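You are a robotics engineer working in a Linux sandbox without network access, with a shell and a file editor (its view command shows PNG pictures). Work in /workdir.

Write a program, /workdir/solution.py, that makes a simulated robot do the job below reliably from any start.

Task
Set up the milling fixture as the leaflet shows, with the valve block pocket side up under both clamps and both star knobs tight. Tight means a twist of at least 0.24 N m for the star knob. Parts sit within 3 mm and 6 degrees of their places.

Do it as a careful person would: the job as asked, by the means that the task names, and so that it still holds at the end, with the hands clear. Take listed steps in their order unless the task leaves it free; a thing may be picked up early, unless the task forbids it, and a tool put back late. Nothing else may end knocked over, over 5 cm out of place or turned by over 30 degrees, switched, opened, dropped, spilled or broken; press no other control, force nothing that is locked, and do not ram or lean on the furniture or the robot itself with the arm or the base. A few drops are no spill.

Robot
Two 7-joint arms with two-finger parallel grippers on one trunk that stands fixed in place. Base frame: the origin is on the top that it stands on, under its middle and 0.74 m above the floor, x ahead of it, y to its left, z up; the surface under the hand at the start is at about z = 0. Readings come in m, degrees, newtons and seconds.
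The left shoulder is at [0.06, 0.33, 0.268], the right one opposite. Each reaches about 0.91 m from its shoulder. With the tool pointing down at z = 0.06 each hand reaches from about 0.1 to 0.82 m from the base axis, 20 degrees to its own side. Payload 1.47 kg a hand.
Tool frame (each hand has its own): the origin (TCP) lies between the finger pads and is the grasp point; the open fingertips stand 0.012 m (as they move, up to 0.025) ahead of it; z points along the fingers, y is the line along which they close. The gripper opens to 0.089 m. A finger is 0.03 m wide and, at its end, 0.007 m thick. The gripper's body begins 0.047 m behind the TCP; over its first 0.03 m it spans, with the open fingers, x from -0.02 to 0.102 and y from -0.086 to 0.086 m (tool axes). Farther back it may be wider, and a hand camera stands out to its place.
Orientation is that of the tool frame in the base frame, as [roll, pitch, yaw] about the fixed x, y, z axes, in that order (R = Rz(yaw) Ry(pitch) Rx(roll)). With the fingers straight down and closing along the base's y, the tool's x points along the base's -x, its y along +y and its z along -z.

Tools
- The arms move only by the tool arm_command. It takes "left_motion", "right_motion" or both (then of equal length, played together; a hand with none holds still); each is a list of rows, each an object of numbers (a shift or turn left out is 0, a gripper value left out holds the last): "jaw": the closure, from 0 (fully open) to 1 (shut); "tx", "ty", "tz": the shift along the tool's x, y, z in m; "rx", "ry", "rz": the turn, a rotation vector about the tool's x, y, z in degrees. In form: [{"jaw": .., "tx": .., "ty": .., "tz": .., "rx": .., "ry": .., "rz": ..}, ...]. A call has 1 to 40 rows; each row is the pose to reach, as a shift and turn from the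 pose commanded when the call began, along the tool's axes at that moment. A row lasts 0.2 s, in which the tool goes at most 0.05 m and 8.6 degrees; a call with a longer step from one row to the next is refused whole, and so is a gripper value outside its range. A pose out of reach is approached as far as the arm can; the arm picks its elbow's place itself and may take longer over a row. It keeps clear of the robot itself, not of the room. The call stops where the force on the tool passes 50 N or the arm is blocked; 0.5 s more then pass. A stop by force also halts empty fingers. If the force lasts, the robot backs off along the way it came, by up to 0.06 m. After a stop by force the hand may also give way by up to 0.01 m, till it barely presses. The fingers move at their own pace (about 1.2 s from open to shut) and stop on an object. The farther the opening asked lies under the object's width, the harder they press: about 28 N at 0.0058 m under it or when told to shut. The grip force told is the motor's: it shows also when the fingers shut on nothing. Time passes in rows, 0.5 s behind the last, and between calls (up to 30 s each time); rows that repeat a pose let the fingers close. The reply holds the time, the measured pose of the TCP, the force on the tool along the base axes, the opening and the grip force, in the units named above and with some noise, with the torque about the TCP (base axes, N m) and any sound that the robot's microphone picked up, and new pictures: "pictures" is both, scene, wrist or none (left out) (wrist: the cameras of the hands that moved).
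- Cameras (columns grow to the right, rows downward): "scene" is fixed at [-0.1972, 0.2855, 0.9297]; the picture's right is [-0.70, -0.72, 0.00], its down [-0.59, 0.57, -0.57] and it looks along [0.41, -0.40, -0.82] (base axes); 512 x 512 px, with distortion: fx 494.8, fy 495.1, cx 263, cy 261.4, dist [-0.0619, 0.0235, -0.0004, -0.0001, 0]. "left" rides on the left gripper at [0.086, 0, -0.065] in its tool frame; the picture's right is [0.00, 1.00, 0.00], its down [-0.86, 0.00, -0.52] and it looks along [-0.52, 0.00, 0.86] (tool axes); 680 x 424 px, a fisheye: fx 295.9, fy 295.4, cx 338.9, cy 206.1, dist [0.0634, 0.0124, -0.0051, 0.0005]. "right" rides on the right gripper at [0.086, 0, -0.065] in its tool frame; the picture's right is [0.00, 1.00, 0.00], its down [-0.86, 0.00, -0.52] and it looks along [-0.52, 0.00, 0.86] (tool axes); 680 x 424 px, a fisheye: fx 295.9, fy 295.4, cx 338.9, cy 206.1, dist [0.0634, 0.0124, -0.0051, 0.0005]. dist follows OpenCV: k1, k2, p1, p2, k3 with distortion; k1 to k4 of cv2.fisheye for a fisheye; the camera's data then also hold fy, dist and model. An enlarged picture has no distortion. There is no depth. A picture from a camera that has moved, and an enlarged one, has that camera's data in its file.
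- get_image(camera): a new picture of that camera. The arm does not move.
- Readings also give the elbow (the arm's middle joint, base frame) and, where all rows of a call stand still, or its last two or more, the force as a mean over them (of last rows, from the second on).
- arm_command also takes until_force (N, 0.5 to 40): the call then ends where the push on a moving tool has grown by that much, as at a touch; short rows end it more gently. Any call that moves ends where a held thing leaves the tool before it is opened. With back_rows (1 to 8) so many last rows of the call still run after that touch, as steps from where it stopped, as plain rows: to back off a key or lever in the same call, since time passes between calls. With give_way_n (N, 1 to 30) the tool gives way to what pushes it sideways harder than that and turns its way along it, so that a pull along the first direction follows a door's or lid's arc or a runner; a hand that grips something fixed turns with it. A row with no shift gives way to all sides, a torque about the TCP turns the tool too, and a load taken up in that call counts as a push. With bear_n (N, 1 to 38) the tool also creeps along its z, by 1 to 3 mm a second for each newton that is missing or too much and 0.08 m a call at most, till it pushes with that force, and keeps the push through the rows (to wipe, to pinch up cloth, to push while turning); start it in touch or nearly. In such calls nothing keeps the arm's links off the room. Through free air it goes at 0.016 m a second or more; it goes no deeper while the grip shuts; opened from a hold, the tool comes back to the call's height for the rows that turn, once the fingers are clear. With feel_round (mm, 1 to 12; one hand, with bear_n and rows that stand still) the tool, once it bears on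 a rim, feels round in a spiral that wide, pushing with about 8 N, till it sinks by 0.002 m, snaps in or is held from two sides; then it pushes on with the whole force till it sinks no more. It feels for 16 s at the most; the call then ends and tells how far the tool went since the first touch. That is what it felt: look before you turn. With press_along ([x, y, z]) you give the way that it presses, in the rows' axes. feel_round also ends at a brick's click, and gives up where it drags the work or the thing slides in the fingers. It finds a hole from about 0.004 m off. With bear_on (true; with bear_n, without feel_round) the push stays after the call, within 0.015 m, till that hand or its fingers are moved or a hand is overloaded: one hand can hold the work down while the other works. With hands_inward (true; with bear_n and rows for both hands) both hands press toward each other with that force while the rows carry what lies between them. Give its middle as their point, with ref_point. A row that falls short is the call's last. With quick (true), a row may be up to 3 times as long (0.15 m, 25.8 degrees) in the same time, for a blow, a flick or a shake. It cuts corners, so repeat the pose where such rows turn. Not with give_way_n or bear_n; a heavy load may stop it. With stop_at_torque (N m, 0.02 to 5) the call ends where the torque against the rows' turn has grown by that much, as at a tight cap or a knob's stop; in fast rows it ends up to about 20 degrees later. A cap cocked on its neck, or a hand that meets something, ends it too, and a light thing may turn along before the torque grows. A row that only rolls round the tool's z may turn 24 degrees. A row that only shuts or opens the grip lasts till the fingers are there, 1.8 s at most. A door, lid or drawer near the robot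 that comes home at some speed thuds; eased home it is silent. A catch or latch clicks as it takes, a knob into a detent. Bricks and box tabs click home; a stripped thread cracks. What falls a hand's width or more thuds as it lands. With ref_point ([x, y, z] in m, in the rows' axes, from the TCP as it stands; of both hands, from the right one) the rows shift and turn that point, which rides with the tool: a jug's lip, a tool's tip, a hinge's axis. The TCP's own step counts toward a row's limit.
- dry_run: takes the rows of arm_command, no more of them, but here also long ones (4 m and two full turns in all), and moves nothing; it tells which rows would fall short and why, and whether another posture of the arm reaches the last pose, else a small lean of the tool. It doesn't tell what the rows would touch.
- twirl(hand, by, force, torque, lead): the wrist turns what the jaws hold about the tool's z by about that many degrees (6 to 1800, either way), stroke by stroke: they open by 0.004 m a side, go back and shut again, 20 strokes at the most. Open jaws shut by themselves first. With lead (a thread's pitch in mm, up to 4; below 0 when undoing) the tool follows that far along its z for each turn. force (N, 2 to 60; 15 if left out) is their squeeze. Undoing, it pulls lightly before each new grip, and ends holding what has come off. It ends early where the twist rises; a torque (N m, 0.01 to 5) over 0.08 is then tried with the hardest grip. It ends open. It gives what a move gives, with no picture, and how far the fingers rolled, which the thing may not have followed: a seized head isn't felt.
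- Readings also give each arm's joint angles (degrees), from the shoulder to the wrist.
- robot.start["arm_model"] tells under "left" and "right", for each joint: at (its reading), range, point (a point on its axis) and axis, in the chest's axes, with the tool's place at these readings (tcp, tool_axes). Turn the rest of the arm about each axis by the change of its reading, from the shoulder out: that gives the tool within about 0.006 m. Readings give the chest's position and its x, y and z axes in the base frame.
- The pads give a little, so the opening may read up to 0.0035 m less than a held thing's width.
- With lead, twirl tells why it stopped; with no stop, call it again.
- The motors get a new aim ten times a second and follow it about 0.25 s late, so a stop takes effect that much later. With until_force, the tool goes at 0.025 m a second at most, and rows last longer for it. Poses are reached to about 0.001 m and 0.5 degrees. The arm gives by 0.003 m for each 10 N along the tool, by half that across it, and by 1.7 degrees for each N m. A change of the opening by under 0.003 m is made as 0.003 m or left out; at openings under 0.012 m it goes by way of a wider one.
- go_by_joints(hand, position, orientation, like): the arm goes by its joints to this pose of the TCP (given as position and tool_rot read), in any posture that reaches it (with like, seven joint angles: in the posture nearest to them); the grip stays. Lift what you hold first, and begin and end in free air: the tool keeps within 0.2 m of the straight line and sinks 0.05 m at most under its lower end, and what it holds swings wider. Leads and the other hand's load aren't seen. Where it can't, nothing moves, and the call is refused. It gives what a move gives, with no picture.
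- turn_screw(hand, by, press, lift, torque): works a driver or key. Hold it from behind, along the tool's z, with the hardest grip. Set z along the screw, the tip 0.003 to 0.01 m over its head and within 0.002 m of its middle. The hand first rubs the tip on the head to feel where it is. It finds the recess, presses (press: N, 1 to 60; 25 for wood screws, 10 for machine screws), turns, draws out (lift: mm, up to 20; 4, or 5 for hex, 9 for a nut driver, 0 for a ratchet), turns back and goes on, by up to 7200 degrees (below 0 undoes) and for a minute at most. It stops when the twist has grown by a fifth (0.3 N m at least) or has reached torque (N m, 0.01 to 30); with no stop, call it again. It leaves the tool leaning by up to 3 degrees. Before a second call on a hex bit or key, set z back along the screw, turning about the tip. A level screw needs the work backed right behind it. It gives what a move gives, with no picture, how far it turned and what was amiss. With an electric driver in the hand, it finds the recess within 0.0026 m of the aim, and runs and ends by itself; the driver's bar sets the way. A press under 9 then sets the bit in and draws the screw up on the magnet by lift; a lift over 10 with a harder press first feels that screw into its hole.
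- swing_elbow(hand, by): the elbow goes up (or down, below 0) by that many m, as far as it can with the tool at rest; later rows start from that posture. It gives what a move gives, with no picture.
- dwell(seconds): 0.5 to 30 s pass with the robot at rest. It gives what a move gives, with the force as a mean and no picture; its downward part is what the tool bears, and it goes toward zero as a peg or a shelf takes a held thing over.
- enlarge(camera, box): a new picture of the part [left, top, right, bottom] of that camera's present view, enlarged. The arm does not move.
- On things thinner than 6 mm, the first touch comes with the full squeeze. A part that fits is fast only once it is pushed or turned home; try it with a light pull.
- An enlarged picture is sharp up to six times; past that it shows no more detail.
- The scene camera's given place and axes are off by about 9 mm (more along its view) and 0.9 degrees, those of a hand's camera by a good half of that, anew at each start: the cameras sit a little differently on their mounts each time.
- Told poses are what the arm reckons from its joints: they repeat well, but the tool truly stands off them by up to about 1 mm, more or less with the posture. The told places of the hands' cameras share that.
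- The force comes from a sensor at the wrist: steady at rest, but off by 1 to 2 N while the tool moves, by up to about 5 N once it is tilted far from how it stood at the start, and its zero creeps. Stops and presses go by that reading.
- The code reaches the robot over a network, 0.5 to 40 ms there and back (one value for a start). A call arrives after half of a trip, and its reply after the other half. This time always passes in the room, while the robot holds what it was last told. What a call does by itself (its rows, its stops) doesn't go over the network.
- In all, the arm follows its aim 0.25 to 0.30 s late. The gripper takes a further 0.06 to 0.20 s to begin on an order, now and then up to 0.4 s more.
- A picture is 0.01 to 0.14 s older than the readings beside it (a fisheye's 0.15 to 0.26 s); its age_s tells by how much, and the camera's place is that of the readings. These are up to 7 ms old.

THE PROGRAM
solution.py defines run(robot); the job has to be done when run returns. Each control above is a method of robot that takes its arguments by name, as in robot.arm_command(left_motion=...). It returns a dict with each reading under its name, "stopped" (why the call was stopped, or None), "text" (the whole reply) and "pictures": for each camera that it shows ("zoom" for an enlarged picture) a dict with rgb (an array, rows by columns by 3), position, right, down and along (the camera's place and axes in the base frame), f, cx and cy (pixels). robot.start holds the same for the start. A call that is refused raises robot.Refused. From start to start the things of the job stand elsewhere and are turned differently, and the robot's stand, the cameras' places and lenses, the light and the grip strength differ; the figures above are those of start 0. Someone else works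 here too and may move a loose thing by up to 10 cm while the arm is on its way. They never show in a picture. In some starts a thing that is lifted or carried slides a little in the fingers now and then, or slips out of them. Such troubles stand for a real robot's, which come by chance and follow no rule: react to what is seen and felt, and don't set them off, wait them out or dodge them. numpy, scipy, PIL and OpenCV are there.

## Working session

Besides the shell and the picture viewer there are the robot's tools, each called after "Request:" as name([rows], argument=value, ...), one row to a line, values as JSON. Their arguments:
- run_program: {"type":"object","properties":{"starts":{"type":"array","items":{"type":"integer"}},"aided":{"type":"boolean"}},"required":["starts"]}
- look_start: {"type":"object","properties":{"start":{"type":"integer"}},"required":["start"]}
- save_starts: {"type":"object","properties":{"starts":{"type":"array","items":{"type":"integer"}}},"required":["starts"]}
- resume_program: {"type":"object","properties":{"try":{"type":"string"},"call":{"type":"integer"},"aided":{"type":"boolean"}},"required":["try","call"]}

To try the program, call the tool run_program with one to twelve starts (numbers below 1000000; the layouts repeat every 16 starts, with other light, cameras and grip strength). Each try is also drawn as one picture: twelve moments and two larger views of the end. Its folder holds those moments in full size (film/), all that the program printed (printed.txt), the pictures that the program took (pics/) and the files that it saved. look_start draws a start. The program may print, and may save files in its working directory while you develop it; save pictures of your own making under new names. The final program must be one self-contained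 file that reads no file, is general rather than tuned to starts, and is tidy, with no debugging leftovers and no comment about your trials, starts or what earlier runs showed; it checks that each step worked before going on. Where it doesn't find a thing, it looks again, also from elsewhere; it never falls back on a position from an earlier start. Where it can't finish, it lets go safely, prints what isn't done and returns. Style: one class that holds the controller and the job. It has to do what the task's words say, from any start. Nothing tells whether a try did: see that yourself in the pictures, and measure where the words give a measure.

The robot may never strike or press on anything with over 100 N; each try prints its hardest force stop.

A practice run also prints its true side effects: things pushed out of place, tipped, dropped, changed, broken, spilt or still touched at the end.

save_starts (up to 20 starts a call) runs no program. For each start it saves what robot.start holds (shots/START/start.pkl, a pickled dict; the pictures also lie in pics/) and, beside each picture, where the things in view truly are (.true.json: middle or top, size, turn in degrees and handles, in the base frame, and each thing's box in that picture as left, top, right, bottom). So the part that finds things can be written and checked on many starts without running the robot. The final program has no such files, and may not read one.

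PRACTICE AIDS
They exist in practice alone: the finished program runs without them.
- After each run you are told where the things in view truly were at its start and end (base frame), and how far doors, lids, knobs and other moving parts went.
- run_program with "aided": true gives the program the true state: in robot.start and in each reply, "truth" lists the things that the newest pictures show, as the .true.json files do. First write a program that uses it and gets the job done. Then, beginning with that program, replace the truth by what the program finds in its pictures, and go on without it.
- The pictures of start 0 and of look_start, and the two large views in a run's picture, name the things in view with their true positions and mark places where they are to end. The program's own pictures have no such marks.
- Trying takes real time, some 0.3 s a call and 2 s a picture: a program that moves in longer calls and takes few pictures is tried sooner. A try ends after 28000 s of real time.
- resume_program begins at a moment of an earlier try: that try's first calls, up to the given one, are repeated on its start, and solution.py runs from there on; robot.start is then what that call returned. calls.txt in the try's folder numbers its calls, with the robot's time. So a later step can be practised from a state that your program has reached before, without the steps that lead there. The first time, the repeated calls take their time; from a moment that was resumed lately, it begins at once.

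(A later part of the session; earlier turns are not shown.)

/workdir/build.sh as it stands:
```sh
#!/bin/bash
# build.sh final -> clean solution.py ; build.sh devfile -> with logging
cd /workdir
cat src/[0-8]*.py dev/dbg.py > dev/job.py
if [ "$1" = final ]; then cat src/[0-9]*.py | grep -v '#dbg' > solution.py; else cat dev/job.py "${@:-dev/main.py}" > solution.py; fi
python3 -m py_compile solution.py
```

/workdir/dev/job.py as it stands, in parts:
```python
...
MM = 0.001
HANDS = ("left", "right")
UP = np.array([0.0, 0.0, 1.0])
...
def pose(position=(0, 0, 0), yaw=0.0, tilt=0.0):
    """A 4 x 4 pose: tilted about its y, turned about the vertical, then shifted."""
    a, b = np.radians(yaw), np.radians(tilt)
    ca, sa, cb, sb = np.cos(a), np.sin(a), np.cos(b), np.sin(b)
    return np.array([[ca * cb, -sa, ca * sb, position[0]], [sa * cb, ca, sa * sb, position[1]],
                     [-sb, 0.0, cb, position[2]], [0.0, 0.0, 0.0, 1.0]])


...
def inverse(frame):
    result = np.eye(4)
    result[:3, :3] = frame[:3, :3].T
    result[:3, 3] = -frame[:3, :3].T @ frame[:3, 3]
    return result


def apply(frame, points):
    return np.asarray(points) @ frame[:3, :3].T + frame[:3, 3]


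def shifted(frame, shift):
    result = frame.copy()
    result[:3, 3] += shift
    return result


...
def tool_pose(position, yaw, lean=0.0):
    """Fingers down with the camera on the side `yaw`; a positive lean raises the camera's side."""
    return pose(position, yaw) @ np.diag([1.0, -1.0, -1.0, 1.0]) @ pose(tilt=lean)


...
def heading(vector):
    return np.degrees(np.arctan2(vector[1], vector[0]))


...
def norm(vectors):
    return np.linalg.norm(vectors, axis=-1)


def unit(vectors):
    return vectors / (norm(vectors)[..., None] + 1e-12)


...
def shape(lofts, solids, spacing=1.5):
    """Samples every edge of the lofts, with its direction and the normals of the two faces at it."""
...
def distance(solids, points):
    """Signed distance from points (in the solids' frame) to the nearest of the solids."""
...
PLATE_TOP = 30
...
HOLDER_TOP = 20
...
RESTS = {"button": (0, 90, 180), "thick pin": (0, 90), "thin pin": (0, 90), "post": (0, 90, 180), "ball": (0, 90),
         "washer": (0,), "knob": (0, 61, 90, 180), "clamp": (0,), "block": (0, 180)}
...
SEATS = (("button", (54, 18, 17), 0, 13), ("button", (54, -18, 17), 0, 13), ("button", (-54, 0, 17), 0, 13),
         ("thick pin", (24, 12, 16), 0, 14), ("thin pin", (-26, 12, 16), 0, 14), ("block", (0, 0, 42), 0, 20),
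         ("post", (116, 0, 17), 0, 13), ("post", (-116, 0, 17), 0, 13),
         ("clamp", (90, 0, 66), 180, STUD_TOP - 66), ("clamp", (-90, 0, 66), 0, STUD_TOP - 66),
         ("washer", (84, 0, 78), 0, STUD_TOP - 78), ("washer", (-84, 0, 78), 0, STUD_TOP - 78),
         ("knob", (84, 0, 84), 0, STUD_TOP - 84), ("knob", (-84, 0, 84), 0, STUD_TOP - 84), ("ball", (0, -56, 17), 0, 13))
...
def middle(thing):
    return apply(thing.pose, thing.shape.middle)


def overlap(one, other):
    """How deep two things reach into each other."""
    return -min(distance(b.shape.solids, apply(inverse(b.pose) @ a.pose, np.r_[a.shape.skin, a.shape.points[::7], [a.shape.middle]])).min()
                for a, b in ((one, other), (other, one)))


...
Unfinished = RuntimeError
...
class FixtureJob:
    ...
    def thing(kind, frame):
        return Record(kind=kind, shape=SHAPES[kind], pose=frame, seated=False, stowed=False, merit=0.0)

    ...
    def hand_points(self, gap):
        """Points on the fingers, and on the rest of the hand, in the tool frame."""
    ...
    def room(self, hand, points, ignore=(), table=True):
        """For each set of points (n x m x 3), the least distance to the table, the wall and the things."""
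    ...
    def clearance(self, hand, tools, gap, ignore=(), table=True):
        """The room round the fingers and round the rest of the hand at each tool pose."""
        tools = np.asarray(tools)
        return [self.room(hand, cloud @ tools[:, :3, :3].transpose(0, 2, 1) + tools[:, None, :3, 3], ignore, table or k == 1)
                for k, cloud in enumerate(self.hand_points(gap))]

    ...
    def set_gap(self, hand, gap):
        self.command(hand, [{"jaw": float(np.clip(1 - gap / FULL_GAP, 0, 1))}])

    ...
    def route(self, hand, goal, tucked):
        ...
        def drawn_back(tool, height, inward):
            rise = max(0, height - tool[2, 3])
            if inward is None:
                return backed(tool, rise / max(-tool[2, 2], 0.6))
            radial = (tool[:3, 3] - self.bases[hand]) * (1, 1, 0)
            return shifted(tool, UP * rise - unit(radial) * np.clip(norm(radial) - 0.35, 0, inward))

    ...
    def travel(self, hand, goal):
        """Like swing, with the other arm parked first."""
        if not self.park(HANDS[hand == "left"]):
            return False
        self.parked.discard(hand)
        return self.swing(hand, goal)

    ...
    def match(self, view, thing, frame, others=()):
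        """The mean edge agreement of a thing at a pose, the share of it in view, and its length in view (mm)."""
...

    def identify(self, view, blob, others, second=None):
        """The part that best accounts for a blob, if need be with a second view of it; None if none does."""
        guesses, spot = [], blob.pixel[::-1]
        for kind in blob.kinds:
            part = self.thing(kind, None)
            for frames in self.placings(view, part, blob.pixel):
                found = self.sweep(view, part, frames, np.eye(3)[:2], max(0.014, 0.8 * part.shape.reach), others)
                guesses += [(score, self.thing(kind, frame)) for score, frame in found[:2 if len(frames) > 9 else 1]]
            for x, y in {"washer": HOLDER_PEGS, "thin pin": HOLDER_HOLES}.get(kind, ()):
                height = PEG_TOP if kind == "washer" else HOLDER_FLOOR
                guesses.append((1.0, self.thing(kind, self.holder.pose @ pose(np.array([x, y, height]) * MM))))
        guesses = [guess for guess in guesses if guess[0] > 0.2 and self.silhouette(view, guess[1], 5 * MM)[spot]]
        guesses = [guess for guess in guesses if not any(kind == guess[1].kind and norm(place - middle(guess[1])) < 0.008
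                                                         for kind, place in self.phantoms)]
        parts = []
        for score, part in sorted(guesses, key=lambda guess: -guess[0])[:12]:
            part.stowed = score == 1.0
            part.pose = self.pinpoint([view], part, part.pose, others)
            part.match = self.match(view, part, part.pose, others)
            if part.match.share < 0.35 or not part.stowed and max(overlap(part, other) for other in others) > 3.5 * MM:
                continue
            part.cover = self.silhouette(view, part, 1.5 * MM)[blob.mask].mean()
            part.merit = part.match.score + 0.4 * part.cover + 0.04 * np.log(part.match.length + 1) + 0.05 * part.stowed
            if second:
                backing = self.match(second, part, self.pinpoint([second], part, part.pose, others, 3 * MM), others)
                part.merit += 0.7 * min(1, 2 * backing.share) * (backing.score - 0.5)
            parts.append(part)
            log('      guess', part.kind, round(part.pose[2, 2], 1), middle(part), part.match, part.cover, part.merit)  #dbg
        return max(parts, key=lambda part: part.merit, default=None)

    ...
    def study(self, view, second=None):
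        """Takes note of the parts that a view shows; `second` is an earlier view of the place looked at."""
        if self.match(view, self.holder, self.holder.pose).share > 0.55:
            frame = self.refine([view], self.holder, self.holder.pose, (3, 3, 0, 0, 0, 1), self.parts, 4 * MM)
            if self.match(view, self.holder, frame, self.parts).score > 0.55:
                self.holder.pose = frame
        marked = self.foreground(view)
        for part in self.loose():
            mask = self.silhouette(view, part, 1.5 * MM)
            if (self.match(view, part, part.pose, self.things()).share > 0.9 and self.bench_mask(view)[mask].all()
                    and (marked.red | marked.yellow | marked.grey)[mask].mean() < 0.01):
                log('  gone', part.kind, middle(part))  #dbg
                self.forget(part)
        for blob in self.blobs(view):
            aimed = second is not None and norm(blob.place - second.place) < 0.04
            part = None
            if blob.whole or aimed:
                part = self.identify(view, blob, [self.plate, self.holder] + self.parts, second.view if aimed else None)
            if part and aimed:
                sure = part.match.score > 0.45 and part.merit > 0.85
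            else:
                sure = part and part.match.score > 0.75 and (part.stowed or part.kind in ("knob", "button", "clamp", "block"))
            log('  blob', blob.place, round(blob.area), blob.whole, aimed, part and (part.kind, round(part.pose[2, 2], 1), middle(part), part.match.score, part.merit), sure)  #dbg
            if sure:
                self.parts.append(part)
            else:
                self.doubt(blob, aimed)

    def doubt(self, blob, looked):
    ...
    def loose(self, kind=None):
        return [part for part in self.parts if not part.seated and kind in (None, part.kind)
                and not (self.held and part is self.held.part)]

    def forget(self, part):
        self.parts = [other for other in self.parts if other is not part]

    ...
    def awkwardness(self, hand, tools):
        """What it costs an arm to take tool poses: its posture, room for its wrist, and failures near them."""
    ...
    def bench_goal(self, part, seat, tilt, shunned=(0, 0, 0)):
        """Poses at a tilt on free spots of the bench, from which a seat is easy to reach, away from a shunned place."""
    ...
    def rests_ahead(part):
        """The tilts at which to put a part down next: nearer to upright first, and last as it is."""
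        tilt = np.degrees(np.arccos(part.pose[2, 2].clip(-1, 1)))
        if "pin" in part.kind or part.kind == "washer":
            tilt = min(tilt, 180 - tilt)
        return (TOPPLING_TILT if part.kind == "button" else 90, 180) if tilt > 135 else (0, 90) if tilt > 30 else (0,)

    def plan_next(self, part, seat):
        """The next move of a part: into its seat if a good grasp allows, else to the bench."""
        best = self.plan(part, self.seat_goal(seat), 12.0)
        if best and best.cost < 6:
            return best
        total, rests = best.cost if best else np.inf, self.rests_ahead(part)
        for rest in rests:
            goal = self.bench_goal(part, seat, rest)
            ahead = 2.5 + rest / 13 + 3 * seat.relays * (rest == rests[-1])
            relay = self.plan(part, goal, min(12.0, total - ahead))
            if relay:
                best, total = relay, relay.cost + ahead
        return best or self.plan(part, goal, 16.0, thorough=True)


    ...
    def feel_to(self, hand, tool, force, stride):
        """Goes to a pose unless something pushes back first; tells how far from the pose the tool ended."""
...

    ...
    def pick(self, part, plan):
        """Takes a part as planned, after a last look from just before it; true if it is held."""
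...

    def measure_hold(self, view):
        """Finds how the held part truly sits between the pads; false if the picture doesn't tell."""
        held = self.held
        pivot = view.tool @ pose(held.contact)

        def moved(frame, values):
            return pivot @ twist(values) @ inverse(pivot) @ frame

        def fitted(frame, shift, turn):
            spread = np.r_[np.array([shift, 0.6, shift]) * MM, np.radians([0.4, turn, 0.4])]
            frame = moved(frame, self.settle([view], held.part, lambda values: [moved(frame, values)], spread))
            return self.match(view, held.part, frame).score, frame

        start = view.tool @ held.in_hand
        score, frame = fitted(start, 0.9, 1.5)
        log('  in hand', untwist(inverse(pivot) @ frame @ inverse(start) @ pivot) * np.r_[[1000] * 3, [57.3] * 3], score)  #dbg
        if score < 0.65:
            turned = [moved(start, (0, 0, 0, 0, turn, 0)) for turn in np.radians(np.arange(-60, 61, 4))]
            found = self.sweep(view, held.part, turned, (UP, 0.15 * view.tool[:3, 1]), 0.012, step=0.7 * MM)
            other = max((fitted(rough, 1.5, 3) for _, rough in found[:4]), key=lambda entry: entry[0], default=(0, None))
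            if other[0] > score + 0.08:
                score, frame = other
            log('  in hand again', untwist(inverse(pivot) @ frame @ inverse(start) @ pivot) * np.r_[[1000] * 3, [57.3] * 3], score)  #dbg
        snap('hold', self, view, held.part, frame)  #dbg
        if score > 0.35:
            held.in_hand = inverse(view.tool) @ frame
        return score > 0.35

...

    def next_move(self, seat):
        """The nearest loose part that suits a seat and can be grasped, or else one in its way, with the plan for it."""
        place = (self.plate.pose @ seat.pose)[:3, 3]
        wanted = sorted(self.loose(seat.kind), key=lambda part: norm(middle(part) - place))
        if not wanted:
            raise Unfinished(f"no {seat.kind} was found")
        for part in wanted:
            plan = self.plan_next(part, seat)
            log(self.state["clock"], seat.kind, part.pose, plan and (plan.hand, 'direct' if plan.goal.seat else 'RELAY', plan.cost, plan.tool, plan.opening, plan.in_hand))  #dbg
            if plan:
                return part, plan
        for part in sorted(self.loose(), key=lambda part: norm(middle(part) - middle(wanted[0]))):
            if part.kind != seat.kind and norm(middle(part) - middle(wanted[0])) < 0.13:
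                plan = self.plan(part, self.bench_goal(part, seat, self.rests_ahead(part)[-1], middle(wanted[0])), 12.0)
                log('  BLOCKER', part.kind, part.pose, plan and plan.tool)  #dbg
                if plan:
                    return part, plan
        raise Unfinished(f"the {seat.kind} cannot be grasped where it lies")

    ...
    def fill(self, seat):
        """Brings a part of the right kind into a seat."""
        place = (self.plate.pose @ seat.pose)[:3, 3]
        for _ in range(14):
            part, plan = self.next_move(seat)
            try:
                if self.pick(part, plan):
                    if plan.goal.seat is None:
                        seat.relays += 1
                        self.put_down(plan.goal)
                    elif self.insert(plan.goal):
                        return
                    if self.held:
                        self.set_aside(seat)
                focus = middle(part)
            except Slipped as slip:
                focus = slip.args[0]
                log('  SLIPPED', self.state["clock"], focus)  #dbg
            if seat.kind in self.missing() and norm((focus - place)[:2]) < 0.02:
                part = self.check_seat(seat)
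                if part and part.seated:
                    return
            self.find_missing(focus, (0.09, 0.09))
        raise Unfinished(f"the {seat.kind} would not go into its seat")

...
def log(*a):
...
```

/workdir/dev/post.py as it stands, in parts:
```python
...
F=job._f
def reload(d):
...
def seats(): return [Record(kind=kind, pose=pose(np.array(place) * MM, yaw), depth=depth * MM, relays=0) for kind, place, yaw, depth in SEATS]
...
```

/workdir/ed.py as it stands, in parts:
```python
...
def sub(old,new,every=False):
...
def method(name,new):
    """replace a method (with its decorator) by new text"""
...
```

```bash
cd /workdir && python3 - <<'E'
from ed import *
sub('''            rise = max(0, height - tool[2, 3])
            if inward is None:''','''            rise = max(0, height - tool[2, 3])
            apart = (tool[:3, 3] - self.bases[HANDS[hand == "left"]]) * (1, 1, 0)
            tool = shifted(tool, unit(apart) * np.clip(0.24 - norm(apart), 0, (0.4 if inward is None else 1.0) * rise))
            if inward is None:''')
sub('''            if part.match.share < 0.35 or not part.stowed and max(overlap(part, other) for other in others) > 3.5 * MM:
                continue''','''            if part.match.share < 0.35 or not part.stowed and not self.stands(part, others):
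                continue''')
sub('''    def identify(self, view, blob, others, second=None):''','''    def stands(self, part, others):
        """Whether a part has something under its middle, and reaches into nothing."""
        lowest = apply(part.pose, part.shape.hull)[:, 2].min()
        return abs(lowest - self.support(middle(part))) < 3 * MM and max(overlap(part, other) for other in others) < 3.5 * MM

    def identify(self, view, blob, others, second=None):''')
method('floor','''    def support(self, place):
        """The height of the bench, the plate or the holder under a place."""
        return max([0.0] + [top * MM for thing, top in ((self.plate, PLATE_TOP), (self.holder, HOLDER_TOP))
                            if distance(thing.shape.solids[:1], apply(inverse(thing.pose), np.r_[place[:2], 0.01])) < 0])

    def floor(self, part, frame):
        """The height that fingers have to stay above to reach a part at a pose."""
        return max(apply(frame, part.shape.hull)[:, 2].min(), self.support(apply(frame, part.shape.middle)))
''')
sub('''            if sure:
                self.parts.append(part)
            else:''','''            if sure:
                self.parts.append(part)
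                if self.surplus(part.kind) > 0:
                    self.forget(min(self.loose(part.kind), key=lambda other: other.merit))
            else:''')
method('missing','''    def surplus(self, kind):
        return sum(part.kind == kind for part in self.parts) - sum(seat[0] == kind for seat in SEATS)

    def missing(self):
        return {kind for kind in RESTS if self.surplus(kind) < 0}
''')
sub('''    def plan_next(self, part, seat):''','''    def plan_nudge(self, part):
        """A stroke of the shut fingers that pushes a part to where it has more room; or None."""
        centre, skin = middle(part), apply(part.pose, part.shape.skin)
        floor, top, lengths = self.floor(part, part.pose), skin[:, 2].max(), np.arange(1, 16) * 0.01
        fingers, strokes = self.hand_points(0.0)[0], []
        for turn in range(0, 360, 15):
            course = pose(yaw=heading(part.pose[:3, 2] + 0.01 * part.pose[:3, 0]) + turn)
            way, across = course[:3, 0], course[:3, 1]
            rooms = self.room("left", skin + UP * 2 * MM + lengths[:, None, None] * way, [part], table=False)
            gains = np.minimum(rooms, 0.035) - 0.1 * lengths - (np.minimum.accumulate(rooms) < -2 * MM)
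            if gains.max() < 0.01:
                continue
            for yaw, lean, side, share in np.array(np.meshgrid(range(0, 360, 90), (0, -30, 30), (0, -4, 4), (0.15, 0.35, 0.6))).reshape(4, -1).T:
                tool = tool_pose(centre + side * MM * across, heading(way) + yaw, lean)
                points = apply(tool, fingers)
                rise = floor + share * min(top - floor, 0.025) - points[:, 2].min()
                ahead = (points[points[:, 2] + rise < top] @ way).max() - (skin @ way).min()
                cost = 1.5 * share + abs(lean) / 40 + abs(side) / 8 + 0.4 * (yaw % 180 == 0) - 60 * gains.max()
                strokes.append((shifted(tool, UP * rise - way * (ahead + 4 * MM)), way * (lengths[gains.argmax()] + 4 * MM), cost))
        if not strokes:
            return None
        tools, ways, costs = map(np.array, zip(*strokes))
        costs = np.array([self.awkwardness(hand, tools) + costs for hand in HANDS])
        for side, k in zip(*np.unravel_index(np.argsort(costs, axis=None)[:np.isfinite(costs).sum()], costs.shape)):
            path = [shifted(tools[k], UP * 0.04)] + [shifted(tools[k], ways[k] * share) for share in np.linspace(0, 1, 6)]
            beside, around = self.clearance(HANDS[side], path, 0.0, [part])
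            if beside.min() > 1 * MM and around.min() > 5 * MM:
                return Record(hand=HANDS[side], tool=tools[k], way=ways[k], goal=None)
        return None

    def plan_next(self, part, seat):''')
sub('''    def measure_hold(self, view):''','''    def nudge(self, part, plan):
        """Pushes a part along the bench as planned; it then has to be found anew."""
        hand = plan.hand
        self.set_gap(hand, 0)
        if self.travel(hand, shifted(plan.tool, UP * 0.04)):
            self.move(hand, shifted(plan.tool, UP * 0.035), exact=True)
            if self.feel_to(hand, plan.tool, 5, 3 * MM) < 2.5 * MM:
                self.feel_to(hand, shifted(plan.tool, plan.way), 8, 3 * MM)
                self.move(hand, shifted(self.tool(hand), -unit(plan.way) * 4 * MM), 3 * MM)
                part.pose = shifted(part.pose, self.tool(hand)[:3, 3] - plan.tool[:3, 3])
            self.rise(hand, 0.04)
            self.forget(part)
        self.failures.append((hand, plan.tool))

    def measure_hold(self, view):''')
method('next_move','''    def plan_way_clear(self, part, seat):
        """A loose neighbour that keeps the hand from a part, with a plan to move it away; or None."""
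        near = [other for other in self.loose() if other is not part and norm(middle(other) - middle(part)) < 0.14]
        parts, self.parts = self.parts, [other for other in self.parts if not any(other is one for one in near)]
        helps = near and self.plan(part, self.bench_goal(part, seat, self.rests_ahead(part)[-1]), 12.0)
        self.parts = parts
        if helps:
            cloud = apply(helps.tool, np.concatenate(self.hand_points(helps.opening)))
            for other in sorted(near, key=lambda other: distance(other.shape.solids, apply(inverse(other.pose), cloud)).min()):
                plan = self.plan(other, self.bench_goal(other, seat, self.rests_ahead(other)[-1], middle(part)), 12.0)
                log('  BLOCKER', other.kind, other.pose, plan and plan.tool)  #dbg
                if plan:
                    return other, plan
        return None

    def next_move(self, seat):
        """The nearest loose part that suits a seat and can be grasped, with its plan; else a move that frees one."""
        place = (self.plate.pose @ seat.pose)[:3, 3]
        wanted = sorted(self.loose(seat.kind), key=lambda part: norm(middle(part) - place))
        if not wanted:
            raise Unfinished(f"no {seat.kind} was found")
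        for part in wanted:
            plan = self.plan_next(part, seat)
            log(self.state["clock"], seat.kind, part.pose, plan and (plan.hand, 'direct' if plan.goal.seat else 'RELAY', plan.cost, plan.tool, plan.opening, plan.in_hand))  #dbg
            if plan:
                return part, plan
        for part in wanted:
            move = self.plan_way_clear(part, seat) or (part, self.plan_nudge(part))
            log('  NUDGE?', move[1])  #dbg
            if move[1]:
                return move
        raise Unfinished(f"the {seat.kind} cannot be grasped where it lies")
''')
sub('''                if self.pick(part, plan):
                    if plan.goal.seat is None:''','''                if plan.goal is None:
                    self.nudge(part, plan)
                elif self.pick(part, plan):
                    if plan.goal.seat is None:''')
E
./build.sh && cd dev && python3 t20.py | tail -1; cat > t21.py <<'E'
from post import *
J,V=reload('023_start12'); J.failures=[]
part=J.loose('post')[0]
t=time.time(); pl=J.plan_nudge(part); print(time.time()-t, pl and F(pl))
t=time.time(); print(J.plan_way_clear(part,seats()[7]),time.time()-t)
print(J.clearance(pl.hand,[shifted(pl.tool,pl.way*s) for s in (0,.3,.6,1)],0.0,[part]))
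E
python3 t21.py
```

```text
True False
0.587843656539917 {hand=left tool=<[ 276.9 -305.3   36.6] yaw 0.1 lean 0.0> way=[ 0.114   0.0001 -0.    ] goal=None}
None 0.0003230571746826172
[array([0.001 , 0.001 , 0.0019, 0.0055]), array([0.0161, 0.0177, 0.0204, 0.0312])]
```

Request:
run_program(starts=[7,12,2,3,6,8])

```text
start 7: the program ran to its end; ended at 1485 s after 692 calls; force stops 0; side effects: none; picture: runs/024_start7/film.png
truly, at the start (base frame, m): rest button middle [0.466, -0.346, 0.013], turned -46.0 degrees; rest button middle [0.186, -0.623, 0.013], turned 85.0 degrees; rest button middle [0.171, -0.325, 0.013], turned 179.0 degrees; thick locating pin middle [0.113, -0.568, 0.023], turned -118.0 degrees; thin locating pin middle [0.318, -0.495, 0.029], turned -81.0 degrees; tooling ball middle [0.362, -0.683, 0.027], turned 18.0 degrees; valve block middle [0.144, -0.007, 0.012], turned -41.0 degrees; heel post middle [0.136, -0.469, 0.028], turned 119.0 degrees; strap clamp middle [0.361, 0.187, 0.006], turned -22.0 degrees; thick washer middle [0.367, -0.435, 0.032], turned -81.0 degrees; heel post middle [0.326, -0.667, 0.01], turned -7.0 degrees; strap clamp middle [0.149, -0.242, 0.006], turned 93.0 degrees; thick washer middle [0.375, -0.486, 0.032], turned -81.0 degrees; star knob middle [0.305, -0.089, 0.014], turned -131.0 degrees; star knob middle [0.158, -0.16, 0.014], turned 94.0 degrees; leaflet middle [0.595, -0.301, 0.133], turned -89.0 degrees
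truly, at the end (base frame, m): rest button middle [0.298, -0.196, 0.029], turned 24.0 degrees; rest button middle [0.28, -0.304, 0.029], turned -146.0 degrees; rest button middle [0.262, -0.196, 0.03], turned 61.0 degrees; thick locating pin middle [0.268, -0.226, 0.039], turned -67.0 degrees; thin locating pin middle [0.268, -0.276, 0.039], turned -22.0 degrees; tooling ball middle [0.336, -0.25, 0.044], turned 68.0 degrees; valve block middle [0.28, -0.25, 0.054], turned -90.0 degrees; heel post middle [0.28, -0.134, 0.045], turned -101.0 degrees; strap clamp middle [0.28, -0.34, 0.072], turned -90.0 degrees; thick washer middle [0.28, -0.167, 0.081], turned -20.0 degrees; heel post middle [0.28, -0.366, 0.045], turned 115.0 degrees; strap clamp middle [0.28, -0.161, 0.072], turned 90.0 degrees; thick washer middle [0.28, -0.334, 0.081], turned -50.0 degrees; star knob middle [0.28, -0.334, 0.098], turned -151.0 degrees; star knob middle [0.28, -0.166, 0.098], turned 28.0 degrees
The fixture is set up and both knobs are tight.
seated 15 views 108 cpu 270 {'RELAY': 3, ' feel [': 4}

start 12: the program ran to its end; ended at 1630 s after 742 calls; force stops 0; side effects: none; picture: runs/024_start12/film.png
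truly, at the start (base frame, m): rest button middle [0.247, -0.578, 0.013], turned 8.0 degrees; rest button middle [0.406, -0.416, 0.013], turned -6.0 degrees; rest button middle [0.17, -0.302, 0.013], turned 30.0 degrees; thick locating pin middle [0.124, -0.461, 0.023], turned -48.0 degrees; thin locating pin middle [0.293, -0.393, 0.029], turned -95.0 degrees; tooling ball middle [0.347, -0.561, 0.027], turned 152.0 degrees; valve block middle [0.075, 0.149, 0.012], turned 90.0 degrees; heel post middle [0.325, -0.308, 0.01], turned 87.0 degrees; strap clamp middle [0.418, -0.097, 0.006], turned -23.0 degrees; thick washer middle [0.355, -0.346, 0.032], turned -95.0 degrees; heel post middle [0.402, -0.545, 0.01], turned 56.0 degrees; strap clamp middle [0.126, 0.014, 0.006], turned 40.0 degrees; thick washer middle [0.351, -0.397, 0.032], turned -95.0 degrees; star knob middle [0.591, 0.075, 0.014], turned -9.0 degrees; star knob middle [0.31, 0.091, 0.014], turned -89.0 degrees; fixture parts holder middle [0.291, -0.419, 0.017], turned -95.0 degrees
truly, at the end (base frame, m): rest button middle [0.28, -0.204, 0.029], turned 118.0 degrees; rest button middle [0.298, -0.096, 0.03], turned -7.0 degrees; rest button middle [0.262, -0.096, 0.03], turned -70.0 degrees; thick locating pin middle [0.268, -0.126, 0.039], turned -2.0 degrees; thin locating pin middle [0.268, -0.176, 0.039], turned -23.0 degrees; tooling ball middle [0.336, -0.15, 0.044], turned -168.0 degrees; valve block middle [0.28, -0.15, 0.054], turned -90.0 degrees; heel post middle [0.28, -0.266, 0.045], turned -127.0 degrees; strap clamp middle [0.28, -0.06, 0.072], turned 90.0 degrees; thick washer middle [0.279, -0.066, 0.081], turned -41.0 degrees; heel post middle [0.28, -0.034, 0.045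], turned 17.0 degrees; strap clamp middle [0.28, -0.24, 0.072], turned -90.0 degrees; thick washer middle [0.28, -0.234, 0.081], turned -60.0 degrees; star knob middle [0.28, -0.234, 0.098], turned 152.0 degrees; star knob middle [0.28, -0.066, 0.098], turned -147.0 degrees
The fixture is set up and both knobs are tight.
seated 15 views 122 cpu 380 {'RELAY': 2, ' feel [': 3}

start 2: the program ran to its end; ended at 533 s after 289 calls; force stops 0; side effects: none; picture: runs/024_start2/film.png
truly, at the start (base frame, m): rest button middle [0.455, 0.02, 0.013], turned -155.0 degrees; rest button middle [0.155, -0.345, 0.013], turned 146.0 degrees; rest button middle [0.397, -0.335, 0.013], turned -7.0 degrees; thick locating pin middle [0.133, -0.16, 0.023], turned 112.0 degrees; thin locating pin middle [0.295, -0.214, 0.029], turned -90.0 degrees; tooling ball middle [0.224, -0.113, 0.027], turned -109.0 degrees; valve block middle [0.233, 0.263, 0.012], turned 87.0 degrees; heel post middle [0.185, 0.002, 0.028], turned 54.0 degrees; strap clamp middle [0.463, 0.336, 0.006], turned 59.0 degrees; thick washer middle [0.353, -0.162, 0.032], turned -90.0 degrees; heel post middle [0.41, -0.069, 0.028], turned -59.0 degrees; strap clamp middle [0.393, 0.22, 0.006], turned 159.0 degrees; thick washer middle [0.353, -0.214, 0.032], turned -90.0 degrees; star knob middle [0.385, 0.405, 0.014], turned 39.0 degrees; star knob middle [0.379, 0.058, 0.014], turned -177.0 degrees; leaflet middle [0.589, 0.036, 0.133], turned -92.0 degrees
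truly, at the end (base frame, m): rest button middle [0.262, 0.104, 0.03], turned 106.0 degrees; rest button middle [0.28, -0.004, 0.03], turned -124.0 degrees; rest button middle [0.298, 0.104, 0.03], turned -37.0 degrees; thick locating pin middle [0.268, 0.074, 0.039], turned 92.0 degrees; thin locating pin middle [0.268, 0.024, 0.039], turned 47.0 degrees; tooling ball middle [0.224, -0.113, 0.027], turned -109.0 degrees; valve block middle [0.233, 0.263, 0.012], turned 87.0 degrees; heel post middle [0.185, 0.002, 0.028], turned 54.0 degrees; strap clamp middle [0.463, 0.336, 0.006], turned 59.0 degrees; thick washer middle [0.353, -0.162, 0.032], turned -90.0 degrees; heel post middle [0.41, -0.069, 0.028], turned -59.0 degrees; strap clamp middle [0.393, 0.22, 0.006], turned 159.0 degrees; thick washer middle [0.353, -0.214, 0.032], turned -90.0 degrees; star knob middle [0.385, 0.405, 0.014], turned 39.0 degrees; star knob middle [0.379, 0.058, 0.014], turned -177.0 degrees
Not done: the thin pin could not be put down. Still to be fitted: thin pin, block, post, post, clamp, clamp, washer, washer, knob, knob, ball.
seated 4 views 51 cpu 172 {'RELAY': 1, 'NO ROUTE': 2, ' feel [': 2}

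start 3: the program ran to its end; ended at 2435 s after 1443 calls; force stops 0; side effects: none; picture: runs/024_start3/film.png
truly, at the start (base frame, m): rest button middle [0.265, 0.149, 0.013], turned -143.0 degrees; rest button middle [0.094, -0.007, 0.013], turned 123.0 degrees; rest button middle [0.336, 0.27, 0.013], turned 160.0 degrees; thick locating pin middle [0.415, -0.055, 0.023], turned -165.0 degrees; thin locating pin middle [0.313, 0.042, 0.029], turned -87.0 degrees; tooling ball middle [0.167, 0.141, 0.027], turned -178.0 degrees; valve block middle [0.05, 0.513, 0.012], turned -82.0 degrees; heel post middle [0.219, 0.063, 0.028], turned -87.0 degrees; strap clamp middle [0.162, 0.718, 0.006], turned -68.0 degrees; thick washer middle [0.368, 0.097, 0.032], turned -87.0 degrees; heel post middle [0.217, -0.113, 0.028], turned 174.0 degrees; strap clamp middle [0.344, 0.494, 0.006], turned -21.0 degrees; thick washer middle [0.371, 0.045, 0.032], turned -87.0 degrees; star knob middle [0.334, 0.4, 0.014], turned 130.0 degrees; star knob middle [0.376, 0.624, 0.014], turned 62.0 degrees; leaflet middle [0.537, 0.307, 0.133], turned -84.0 degrees
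truly, at the end (base frame, m): rest button middle [0.248, 0.354, 0.03], turned 77.0 degrees; rest button middle [0.23, 0.246, 0.03], turned -168.0 degrees; rest button middle [0.212, 0.354, 0.03], turned 170.0 degrees; thick locating pin middle [0.218, 0.324, 0.039], turned 145.0 degrees; thin locating pin middle [0.218, 0.274, 0.039], turned 169.0 degrees; tooling ball middle [0.167, 0.141, 0.027], turned -178.0 degrees; valve block middle [0.46, -0.017, 0.022], turned 140.0 degrees; heel post middle [0.219, 0.063, 0.028], turned -87.0 degrees; strap clamp middle [0.162, 0.718, 0.006], turned -68.0 degrees; thick washer middle [0.368, 0.097, 0.032], turned -87.0 degrees; heel post middle [0.217, -0.113, 0.028], turned 174.0 degrees; strap clamp middle [0.344, 0.494, 0.006], turned -21.0 degrees; thick washer middle [0.371, 0.045, 0.032], turned -87.0 degrees; star knob middle [0.334, 0.4, 0.014], turned 130.0 degrees; star knob middle [0.376, 0.624, 0.014], turned 62.0 degrees
Not done: no block was found. Still to be fitted: block, post, post, clamp, clamp, washer, washer, knob, knob, ball.
seated 5 views 374 cpu 623 {'RELAY': 6}

start 6: the program did not end by itself; ended at 285 s after 167 calls; force stops 0; side effects: none; picture: runs/024_start6/film.png
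truly, at the start (base frame, m): rest button middle [0.165, -0.155, 0.013], turned 161.0 degrees; rest button middle [0.379, -0.457, 0.013], turned 3.0 degrees; rest button middle [0.175, -0.282, 0.013], turned -47.0 degrees; thick locating pin middle [0.406, 0.018, 0.023], turned -164.0 degrees; thin locating pin middle [0.381, -0.315, 0.029], turned -100.0 degrees; tooling ball middle [0.277, -0.373, 0.027], turned 90.0 degrees; valve block middle [0.116, 0.171, 0.012], turned 118.0 degrees; heel post middle [0.146, -0.208, 0.028], turned -164.0 degrees; strap clamp middle [0.297, 0.401, 0.006], turned -3.0 degrees; thick washer middle [0.448, -0.274, 0.032], turned -100.0 degrees; heel post middle [0.366, -0.188, 0.028], turned 32.0 degrees; strap clamp middle [0.397, -0.074, 0.006], turned 70.0 degrees; thick washer middle [0.438, -0.326, 0.032], turned -100.0 degrees; star knob middle [0.32, 0.114, 0.014], turned -81.0 degrees; star knob middle [0.353, 0.23, 0.014], turned -168.0 degrees; leaflet middle [0.574, 0.047, 0.133], turned -87.0 degrees
truly, at the end (base frame, m): rest button middle [0.165, -0.155, 0.013], turned 161.0 degrees; rest button middle [0.379, -0.457, 0.013], turned 3.0 degrees; rest button middle [0.175, -0.282, 0.013], turned -47.0 degrees; thick locating pin middle [0.406, 0.018, 0.023], turned -164.0 degrees; thin locating pin middle [0.381, -0.315, 0.029], turned -100.0 degrees; tooling ball middle [0.277, -0.373, 0.027], turned 90.0 degrees; valve block middle [0.116, 0.171, 0.012], turned 118.0 degrees; heel post middle [0.146, -0.208, 0.028], turned -164.0 degrees; strap clamp middle [0.297, 0.401, 0.006], turned -3.0 degrees; thick washer middle [0.448, -0.274, 0.032], turned -100.0 degrees; heel post middle [0.366, -0.188, 0.028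], turned 32.0 degrees; strap clamp middle [0.397, -0.074, 0.006], turned 70.0 degrees; thick washer middle [0.438, -0.326, 0.032], turned -100.0 degrees; star knob middle [0.32, 0.114, 0.014], turned -81.0 degrees; star knob middle [0.353, 0.23, 0.014], turned -168.0 degrees; slotted rotor middle [0.374, 1.08, 0.037], turned -90.0 degrees

start 8: the program ran to its end; ended at 1432 s after 660 calls; force stops 0; side effects: none; picture: runs/024_start8/film.png
truly, at the start (base frame, m): rest button middle [0.455, -0.308, 0.013], turned 39.0 degrees; rest button middle [0.413, -0.367, 0.013], turned -160.0 degrees; rest button middle [0.181, -0.409, 0.013], turned -72.0 degrees; thick locating pin middle [0.405, -0.162, 0.023], turned 5.0 degrees; thin locating pin middle [0.295, -0.314, 0.029], turned -90.0 degrees; tooling ball middle [0.417, -0.288, 0.027], turned 17.0 degrees; valve block middle [0.166, 0.182, 0.012], turned 179.0 degrees; heel post middle [0.459, -0.117, 0.028], turned 90.0 degrees; strap clamp middle [0.414, 0.236, 0.006], turned 91.0 degrees; thick washer middle [0.353, -0.262, 0.032], turned -90.0 degrees; heel post middle [0.431, -0.225, 0.028], turned -138.0 degrees; strap clamp middle [0.325, 0.169, 0.006], turned 14.0 degrees; thick washer middle [0.353, -0.314, 0.032], turned -90.0 degrees; star knob middle [0.429, 0.039, 0.014], turned 23.0 degrees; star knob middle [0.237, 0.319, 0.014], turned 117.0 degrees; leaflet middle [0.598, 0.008, 0.133], turned -86.0 degrees
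truly, at the end (base frame, m): rest button middle [0.262, 0.004, 0.03], turned 139.0 degrees; rest button middle [0.298, 0.004, 0.029], turned -170.0 degrees; rest button middle [0.28, -0.104, 0.029], turned 38.0 degrees; thick locating pin middle [0.268, -0.026, 0.039], turned 35.0 degrees; thin locating pin middle [0.268, -0.076, 0.039], turned -90.0 degrees; tooling ball middle [0.336, -0.05, 0.044], turned 16.0 degrees; valve block middle [0.28, -0.05, 0.054], turned -90.0 degrees; heel post middle [0.28, 0.066, 0.045], turned 120.0 degrees; strap clamp middle [0.28, -0.14, 0.072], turned -90.0 degrees; thick washer middle [0.28, 0.033, 0.081], turned -80.0 degrees; heel post middle [0.28, -0.166, 0.045], turned -148.0 degrees; strap clamp middle [0.28, 0.04, 0.072], turned 90.0 degrees; thick washer middle [0.28, -0.134, 0.081], turned -159.0 degrees; star knob middle [0.28, 0.034, 0.098], turned -9.0 degrees; star knob middle [0.28, -0.134, 0.098], turned 142.0 degrees
The fixture is set up and both knobs are tight.
seated 15 views 109 cpu 262 {'RELAY': 1, 'NOT THERE': 2, 'NO ROUTE': 4, ' feel [': 4}
```

```bash
cd /workdir; cat runs/024_start6/printed.txt | tail; tail -30 runs/024_start6/log.txt | cut -c1-200; tail -5 runs/024_start6/calls.txt; free -m; echo; W=250 ./L 024_start2 "thin pin <" | head -40
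```

```text
  blob [0.5681 0.7064 0.025 ] 16 True False (knob, 1, [0.5627 0.6923 0.014 ], 0.4008, 1.015) False
inspect [0.6479 0.7047 0.025 ]
      [view 44 ]
  blob [0.6482 0.7069 0.025 ] 356 True True None None
      guess thick pin -0 [0.6104 0.6959 0.006 ] {score=0.451 share=1 length=113.2} 0.5252 0.7163
      guess thin pin -0 [0.6105 0.6972 0.004 ] {score=0.4509 share=1 length=93.52} 0.3609 0.6249
      guess thick pin 1 [0.6055 0.7016 0.023 ] {score=0.3254 share=1 length=110.2} 0.9508 0.6978
      guess thick pin 0 [0.6087 0.6956 0.006 ] {score=0.3325 share=1 length=114.2} 0.8669 0.6347
      guess post 0 [0.623  0.6877 0.01  ] {score=0.2439 share=1 length=176.6} 0.7566 0.4785
      guess post 1 [0.6266 0.6919 0.028 ] {score=0.2638 share=1 length=225.6} 0.5564 0.5415
      guess post 0 [0.6205 0.6858 0.01  ] {score=0.2624 share=1 length=203.2} 0.8141 0.6038
      guess ball -0 [0.5952 0.6765 0.009 ] {score=0.2739 share=1 length=214.1} 0.4652 0.4702
      guess washer 1 [0.6327 0.6827 0.003 ] {score=0.2823 share=1 length=193.5} 0.548 0.436
      guess post -1 [0.6253 0.6934 0.028 ] {score=0.2384 share=1 length=209.8} 0.7242 0.488
      guess ball 0 [0.6226 0.6873 0.009 ] {score=0.2374 share=1 length=206.9} 0.7254 0.5205
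      guess ball 1 [0.616  0.7069 0.0275] {score=0.2052 share=1 length=219} 0.9976 0.5445
  blob [0.6118 0.6986 0.025 ] 77 True True (thick pin, -0, [0.6104 0.6959 0.006 ], 0.451, 0.7163) False
      guess knob 0.5 [0.5768 0.6901 0.0153] {score=0.3081 share=1 length=203.2} 0.6313 0.7734
      guess knob 0.5 [0.5764 0.6901 0.0153] {score=0.2915 share=1 length=205.9} 0.587 0.7396
      guess knob 1 [0.597  0.6912 0.014 ] {score=0.2859 share=1 length=203.8} 1 0.8988
      guess knob -0 [0.5909 0.6887 0.0175] {score=0.3024 share=1 length=214.2} 0.9351 0.8913
      guess knob -0 [0.5772 0.6883 0.0175] {score=0.1971 share=1 length=215.3} 0.8466 0.7508
      guess knob -1 [0.5803 0.692  0.014 ] {score=0.2379 share=1 length=318.7} 0.9469 0.8473
  blob [0.59   0.7049 0.025 ] 31 True False (knob, 1, [0.597  0.6912 0.014 ], 0.2859, 0.8988) False
inspect [0.1777 0.6753 0.025 ]
      [view 45 ]
  blob [0.1649 0.7531 0.025 ] 4182 False False None None
  blob [0.2649 0.6812 0.025 ] 79 False False None None
inspect [0.3845 0.7845 0.025 ]
      [view 46 ]
163 278.9 s enlarge
164 282.1 s arm_command
165 283.6 s arm_command
166 284.7 s dwell
167 284.7 s enlarge
               total        used        free      shared  buff/cache   available
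Mem:            3984         347        3161          13         703        3636
Swap:              0           0           0

463.2 thin pin <[ 294.4 -214.     6. ] yaw -89.8 z [ 0. -0.  1.]> (left, direct, 1.355, <[ 294.4 -214.    49.6] yaw -69.8 lean -0.0>, 0.02, <[ 0.   0.  -2.4] yaw 180.0 z [-0.  0.  1.]>)
  hover <[ 293.7 -213.8    6. ] yaw -89.8 z [-0. -0.  1.]> [-0.7579  0.1365  0.0373] {score=0.8948 share=0.7165 length=58.61}
    feel_to [ 0.1212  0.3196 -0.2104] None (0.1, 0.5, 0.2)
  grip 0.008 0.008 19.9 (1, 1.2, 0.1)
  place {tool=<[267.4  24.1  59.8] yaw -59.8 lean -0.1> cost=0.212 index=21 opening=0.02 target=<[267.5  23.9  61.9] yaw 120.2 lean 0.1>}
  in hand [-0.2166  0.5982 -0.1384 -0.5571  0.2248  0.0037] 0.6522
  plate [-0.4261 -0.2077  0.    ] {score=0.9539 share=0.0489 length=69.74}
    feel_to [ 0.8483 -0.7203 16.8012] row 8 (left) (0, 0.5, -0.1)
    STOP 504.7 row 3 (left hand): it sank and bears again, or is held from two sides; the commanded pose is now the measured one <[266.4  23.6  56.7] yaw -60.4 lean 0.8>
    feel [-0.7517 -0.4203 -2.9988] 0]]|row 3 (left hand): it sank and bears again, or is held from two sides; the commanded pose is now the measured one
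  seating [-0.2026 -0.1214 11.6612] {score=0.3717 share=1 length=83.47}
  place {tool=<[267.1  24.1  59.6] yaw 60.2 lean -0.1> cost=0.612 index=33 opening=0.01845 target=<[267.5  23.9  61.9] yaw -119.8 lean -0.1>}
  in hand [ 0.5044 -0.5661 -0.1255  0.3212 -0.3209  0.0044] 0.3575
  in hand again [-0.0326 -0.6288 -2.4736  0.1205 36.3003 -0.0359] 0.6141
  place None
  place None
  place None
    feel_to [-0.1  0.1 69.2] row 6 (left) (0.8, 0.3, 0.2)
```

```bash
cd /workdir && grep "^found" runs/024_start3/log.txt | cut -c1-120; W=220 ./L 024_start3 "^[0-9.]* block <" | head -70; grep -n "block" runs/024_start3/log.txt | grep "blob" | head -20 | cut -c1-200
```

```text
found knob <[332.4 398.5   0. ] yaw 40.3 z [-0. -0.  1.]> 1.483
found button <[263.7 148.3  -0. ] yaw -0.0 z [0. 0. 1.]> 1.435
found button <[334.4 269.4   0. ] yaw 0.0 z [0. 0. 1.]> 1.406
found button <[92.3 -7.3 -0. ] yaw 0.0 z [-0.  0.  1.]> 1.372
found thin pin <[311.5  41.9   6. ] yaw -87.2 z [0. 0. 1.]> 1.392
found post <[217.5  62.4   0. ] yaw -0.0 z [-0. -0.  1.]> 1.648
found washer <[367.1  96.9  29. ] yaw -87.2 z [ 0. -0.  1.]> 1.726
found washer <[369.7  45.   29. ] yaw -87.2 z [ 0. -0.  1.]> 1.48
found clamp <[343.6 493.7  -0. ] yaw 159.3 z [-0. -0.  1.]> 1.537
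found block <[ 48.9 513.3   0.1] yaw 97.9 z [-0.  0.  1.]> 1.884
found knob <[375.6 623.8   0. ] yaw 32.5 z [0. 0. 1.]> 1.522
found clamp <[161.4 717.8   0.1] yaw 111.8 z [-0. -0.  1.]> 1.589
found thick pin <[413.2 -56.    0. ] yaw -0.0 z [0. 0. 1.]> 1.579
found post <[ 215.1 -113.9    0. ] yaw 0.0 z [0. 0. 1.]> 1.706
found ball <[165.3 140.2   0. ] yaw -0.0 z [0. 0. 1.]> 1.317
620.9 block <[ 48.9 513.3   0.1] yaw 97.9 z [-0.  0.  1.]> (left, RELAY, 2.262, <[ 48.5 515.8  28.3] yaw 97.9 lean -30.0>, 0.068, <[12.   0.  25.7] yaw 0.0 lean -30.0>)
  hover <[ 49.2 513.1   0.4] yaw 98.0 z [-0. -0.  1.]> [ 0.3686 -0.2646  0.2904] {score=0.8478 share=1 length=421}
    feel_to [-0.1988  0.0837 -0.6141] None (-0.9, -0.4, 0.2)
  grip 0.0559 0.056 27.8 (-0.6, -0.4, 0.7)
  place {tool=<[461.6 -21.4  29.1] yaw -40.0 lean -30.0> cost=0.2744 index=16 opening=0.0679 target=<[460. -20.   0.] yaw -40.0 z [0. 0. 1.]>}
  in hand [ 0.1641  0.6369 -0.401  -0.4057 -0.3809 -0.1052] 0.8071
    feel_to [-0.6853  0.1839 16.7846] row 1 (left) (0.8, -0.3, -3.8)
675.2 block <[460. -20.   0.] yaw -40.0 z [0. 0. 1.]> (right, direct, 5.065, <[450.9 -12.4  27. ] yaw 140.0 lean -20.0>, 0.068, <[-1.9  0.  29.4] yaw 180.0 lean 20.0>)
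  hover <[459.9 -27.4   0. ] yaw -35.3 z [-0.  0.  1.]> [-0.1361 -7.3507  0.0301] {score=0.2544 share=0.939 length=406}
703.3 block <[460.6 -17.2   0. ] yaw -38.8 z [0. 0. 1.]> (right, RELAY, 0.8635, <[460.6 -17.2  23.1] yaw -38.8 lean -0.0>, 0.068, <[ 0.   0.  23.1] yaw 0.0 lean 0.0>)
  hover <[457.6 -11.5   0.1] yaw -42.4 z [-0.  0.  1.]> [-3.0814  5.6727  0.0508] {score=0.328 share=1 length=459.8}
950.5 block <[460.3 -14.6   0. ] yaw -42.2 z [ 0. -0.  1.]> (left, RELAY, 0.9569, <[460.3 -14.6  23.1] yaw -42.2 lean -0.0>, 0.068, <[ 0.   0.  23.1] yaw 0.0 lean 0.0>)
  hover <[457.6 -11.9   0. ] yaw -42.4 z [-0. -0.  1.]> [-2.7435  2.7361  0.0169] {score=0.3551 share=1 length=475}
1195 block <[458.5 -13.8   0. ] yaw -41.6 z [-0. -0.  1.]> (right, direct, 7.825, <[449.7  -5.9  27. ] yaw 138.4 lean -20.0>, 0.068, <[-1.9  0.  29.4] yaw 180.0 lean 20.0>)
  hover <[464.9 -17.5  -0. ] yaw -43.1 z [ 0. -0.  1.]> [ 6.4081 -3.7507 -0.0264] {score=0.236 share=0.9838 length=417.9}
1404 block <[459.4 -11.9  -0. ] yaw -43.2 z [ 0. -0.  1.]> (right, direct, 8.877, <[440.9   5.5  28. ] yaw -43.2 lean 30.0>, 0.068, <[ 8.   0.  36.9] yaw 0.0 lean 30.0>)
  hover <[460.  -19.1  -0. ] yaw -36.9 z [0. 0. 1.]> [ 0.5935 -7.1465 -0.0127] {score=0.4054 share=0.9978 length=531.6}
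1653 block <[460.5 -14.7   0. ] yaw -42.2 z [ 0. -0.  1.]> (right, direct, 8.861, <[441.7   2.4  28. ] yaw -42.2 lean 30.0>, 0.068, <[ 8.   0.  36.9] yaw 0.0 lean 30.0>)
  hover <[459.7 -19.1  -0. ] yaw -38.8 z [ 0. -0.  1.]> [-0.8458 -4.4626 -0.0211] {score=0.3977 share=1 length=533.1}
1877 block <[459.8 -12.   -0. ] yaw -43.5 z [0. 0. 1.]> (right, RELAY, 3.269, <[461.6 -13.7  28.3] yaw 136.5 lean 30.0>, 0.068, <[-12.    0.   25.7] yaw 180.0 lean -30.0>)
  hover <[456.7 -12.8  -0. ] yaw -40.7 z [0. 0. 1.]> [-3.1329 -0.7965  0.0038] {score=0.3604 share=1 length=528.9}
2069 block <[458.8 -12.9  -0. ] yaw -42.4 z [-0. -0.  1.]> (left, RELAY, 3.561, <[460.6 -14.5  28.3] yaw -42.4 lean -30.0>, 0.068, <[12.   0.  25.7] yaw 0.0 lean -30.0>)
  hover <[459.1 -11.9   0. ] yaw -43.2 z [ 0. -0.  1.]> [0.3058 0.9872 0.0029] {score=0.36 share=1 length=420.7}
133:  blob [0.0528 0.5487 0.025 ] 6509 True True (block, 1, [0.0489 0.5133 0.0121], 0.9257, 1.884) True
230:  blob [ 0.1568 -0.5015  0.025 ] 2336 False True (block, -1, [ 0.1305 -0.4609  0.012 ], 0.3303, 0.5977) False
247:  blob [ 0.2057 -0.5123  0.025 ] 3989 False True (block, -1, [ 0.1482 -0.4518  0.012 ], 0.319, 0.3649) False
268:  blob [ 0.1465 -0.5394  0.025 ] 4038 False True (block, -1, [ 0.1308 -0.5047  0.012 ], 0.1948, 0.4171) False
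312:  blob [ 0.493  -0.4865  0.025 ] 7424 False True (block, -1, [ 0.432  -0.4587  0.012 ], 0.2866, 0.4729) False
473:  blob [ 0.4435 -0.0129  0.025 ] 7664 True False (block, 1, [ 0.4606 -0.0172  0.012 ], 0.7547, 1.399) True
567:  blob [ 0.19   -0.5281  0.025 ] 3966 False True (block, -1, [ 0.1374 -0.4719  0.012 ], 0.3115, 0.4165) False
614:  blob [ 0.5756 -0.4728  0.025 ] 4149 False True (block, 1, [ 0.6212 -0.4627  0.012 ], 0.3399, 0.7166) False
621:  blob [ 0.587  -0.4901  0.025 ] 4094 False True (block, -1, [ 0.56   -0.4704  0.012 ], 0.2711, 0.3958) False
628:  blob [ 0.5969 -0.4639  0.025 ] 3744 False True (block, -1, [ 0.5554 -0.4645  0.012 ], 0.3056, 0.559) False
639:  blob [ 0.2952 -0.6049  0.025 ] 3041 False True (block, 1, [ 0.2478 -0.5481  0.012 ], 0.2424, 0.6504) False
667:  blob [ 0.4656 -0.0324  0.025 ] 7383 True False (block, 1, [ 0.461  -0.0159  0.012 ], 0.6753, 1.319) False
678:  blob [ 0.4914 -0.0478  0.025 ] 5706 True True (block, 1, [ 0.4601 -0.0127  0.012 ], 0.4248, 1.191) False
686:  blob [ 0.4899 -0.0475  0.025 ] 4852 False True (block, -1, [ 0.4617 -0.0146  0.012 ], 0.4332, 1.007) False
714:  blob [0.4205 0.0184 0.025 ] 2322 False True (block, 1, [ 0.4603 -0.0146  0.012 ], 0.4743, 0.9845) True
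732:  blob [ 0.487  -0.0476  0.025 ] 5004 False True (block, -1, [ 0.4735 -0.0277  0.012 ], 0.3917, 0.928) False
843:  blob [ 0.2512 -0.47    0.025 ] 2945 False True (block, -1, [ 0.2009 -0.4267  0.012 ], 0.3263, 0.4568) False
957:  blob [ 0.4892 -0.0476  0.025 ] 5543 True True (block, 1, [ 0.4585 -0.0138  0.012 ], 0.5419, 1.316) True
1164:  blob [ 0.4974 -0.4633  0.025 ] 4387 False True (block, 1, [ 0.5305 -0.4592  0.012 ], 0.2891, 0.4498) False
1183:  blob [ 0.4679 -0.552   0.025 ] 2467 False True (block, -1, [ 0.4557 -0.5385  0.012 ], 0.3683, 0.7157) False
```

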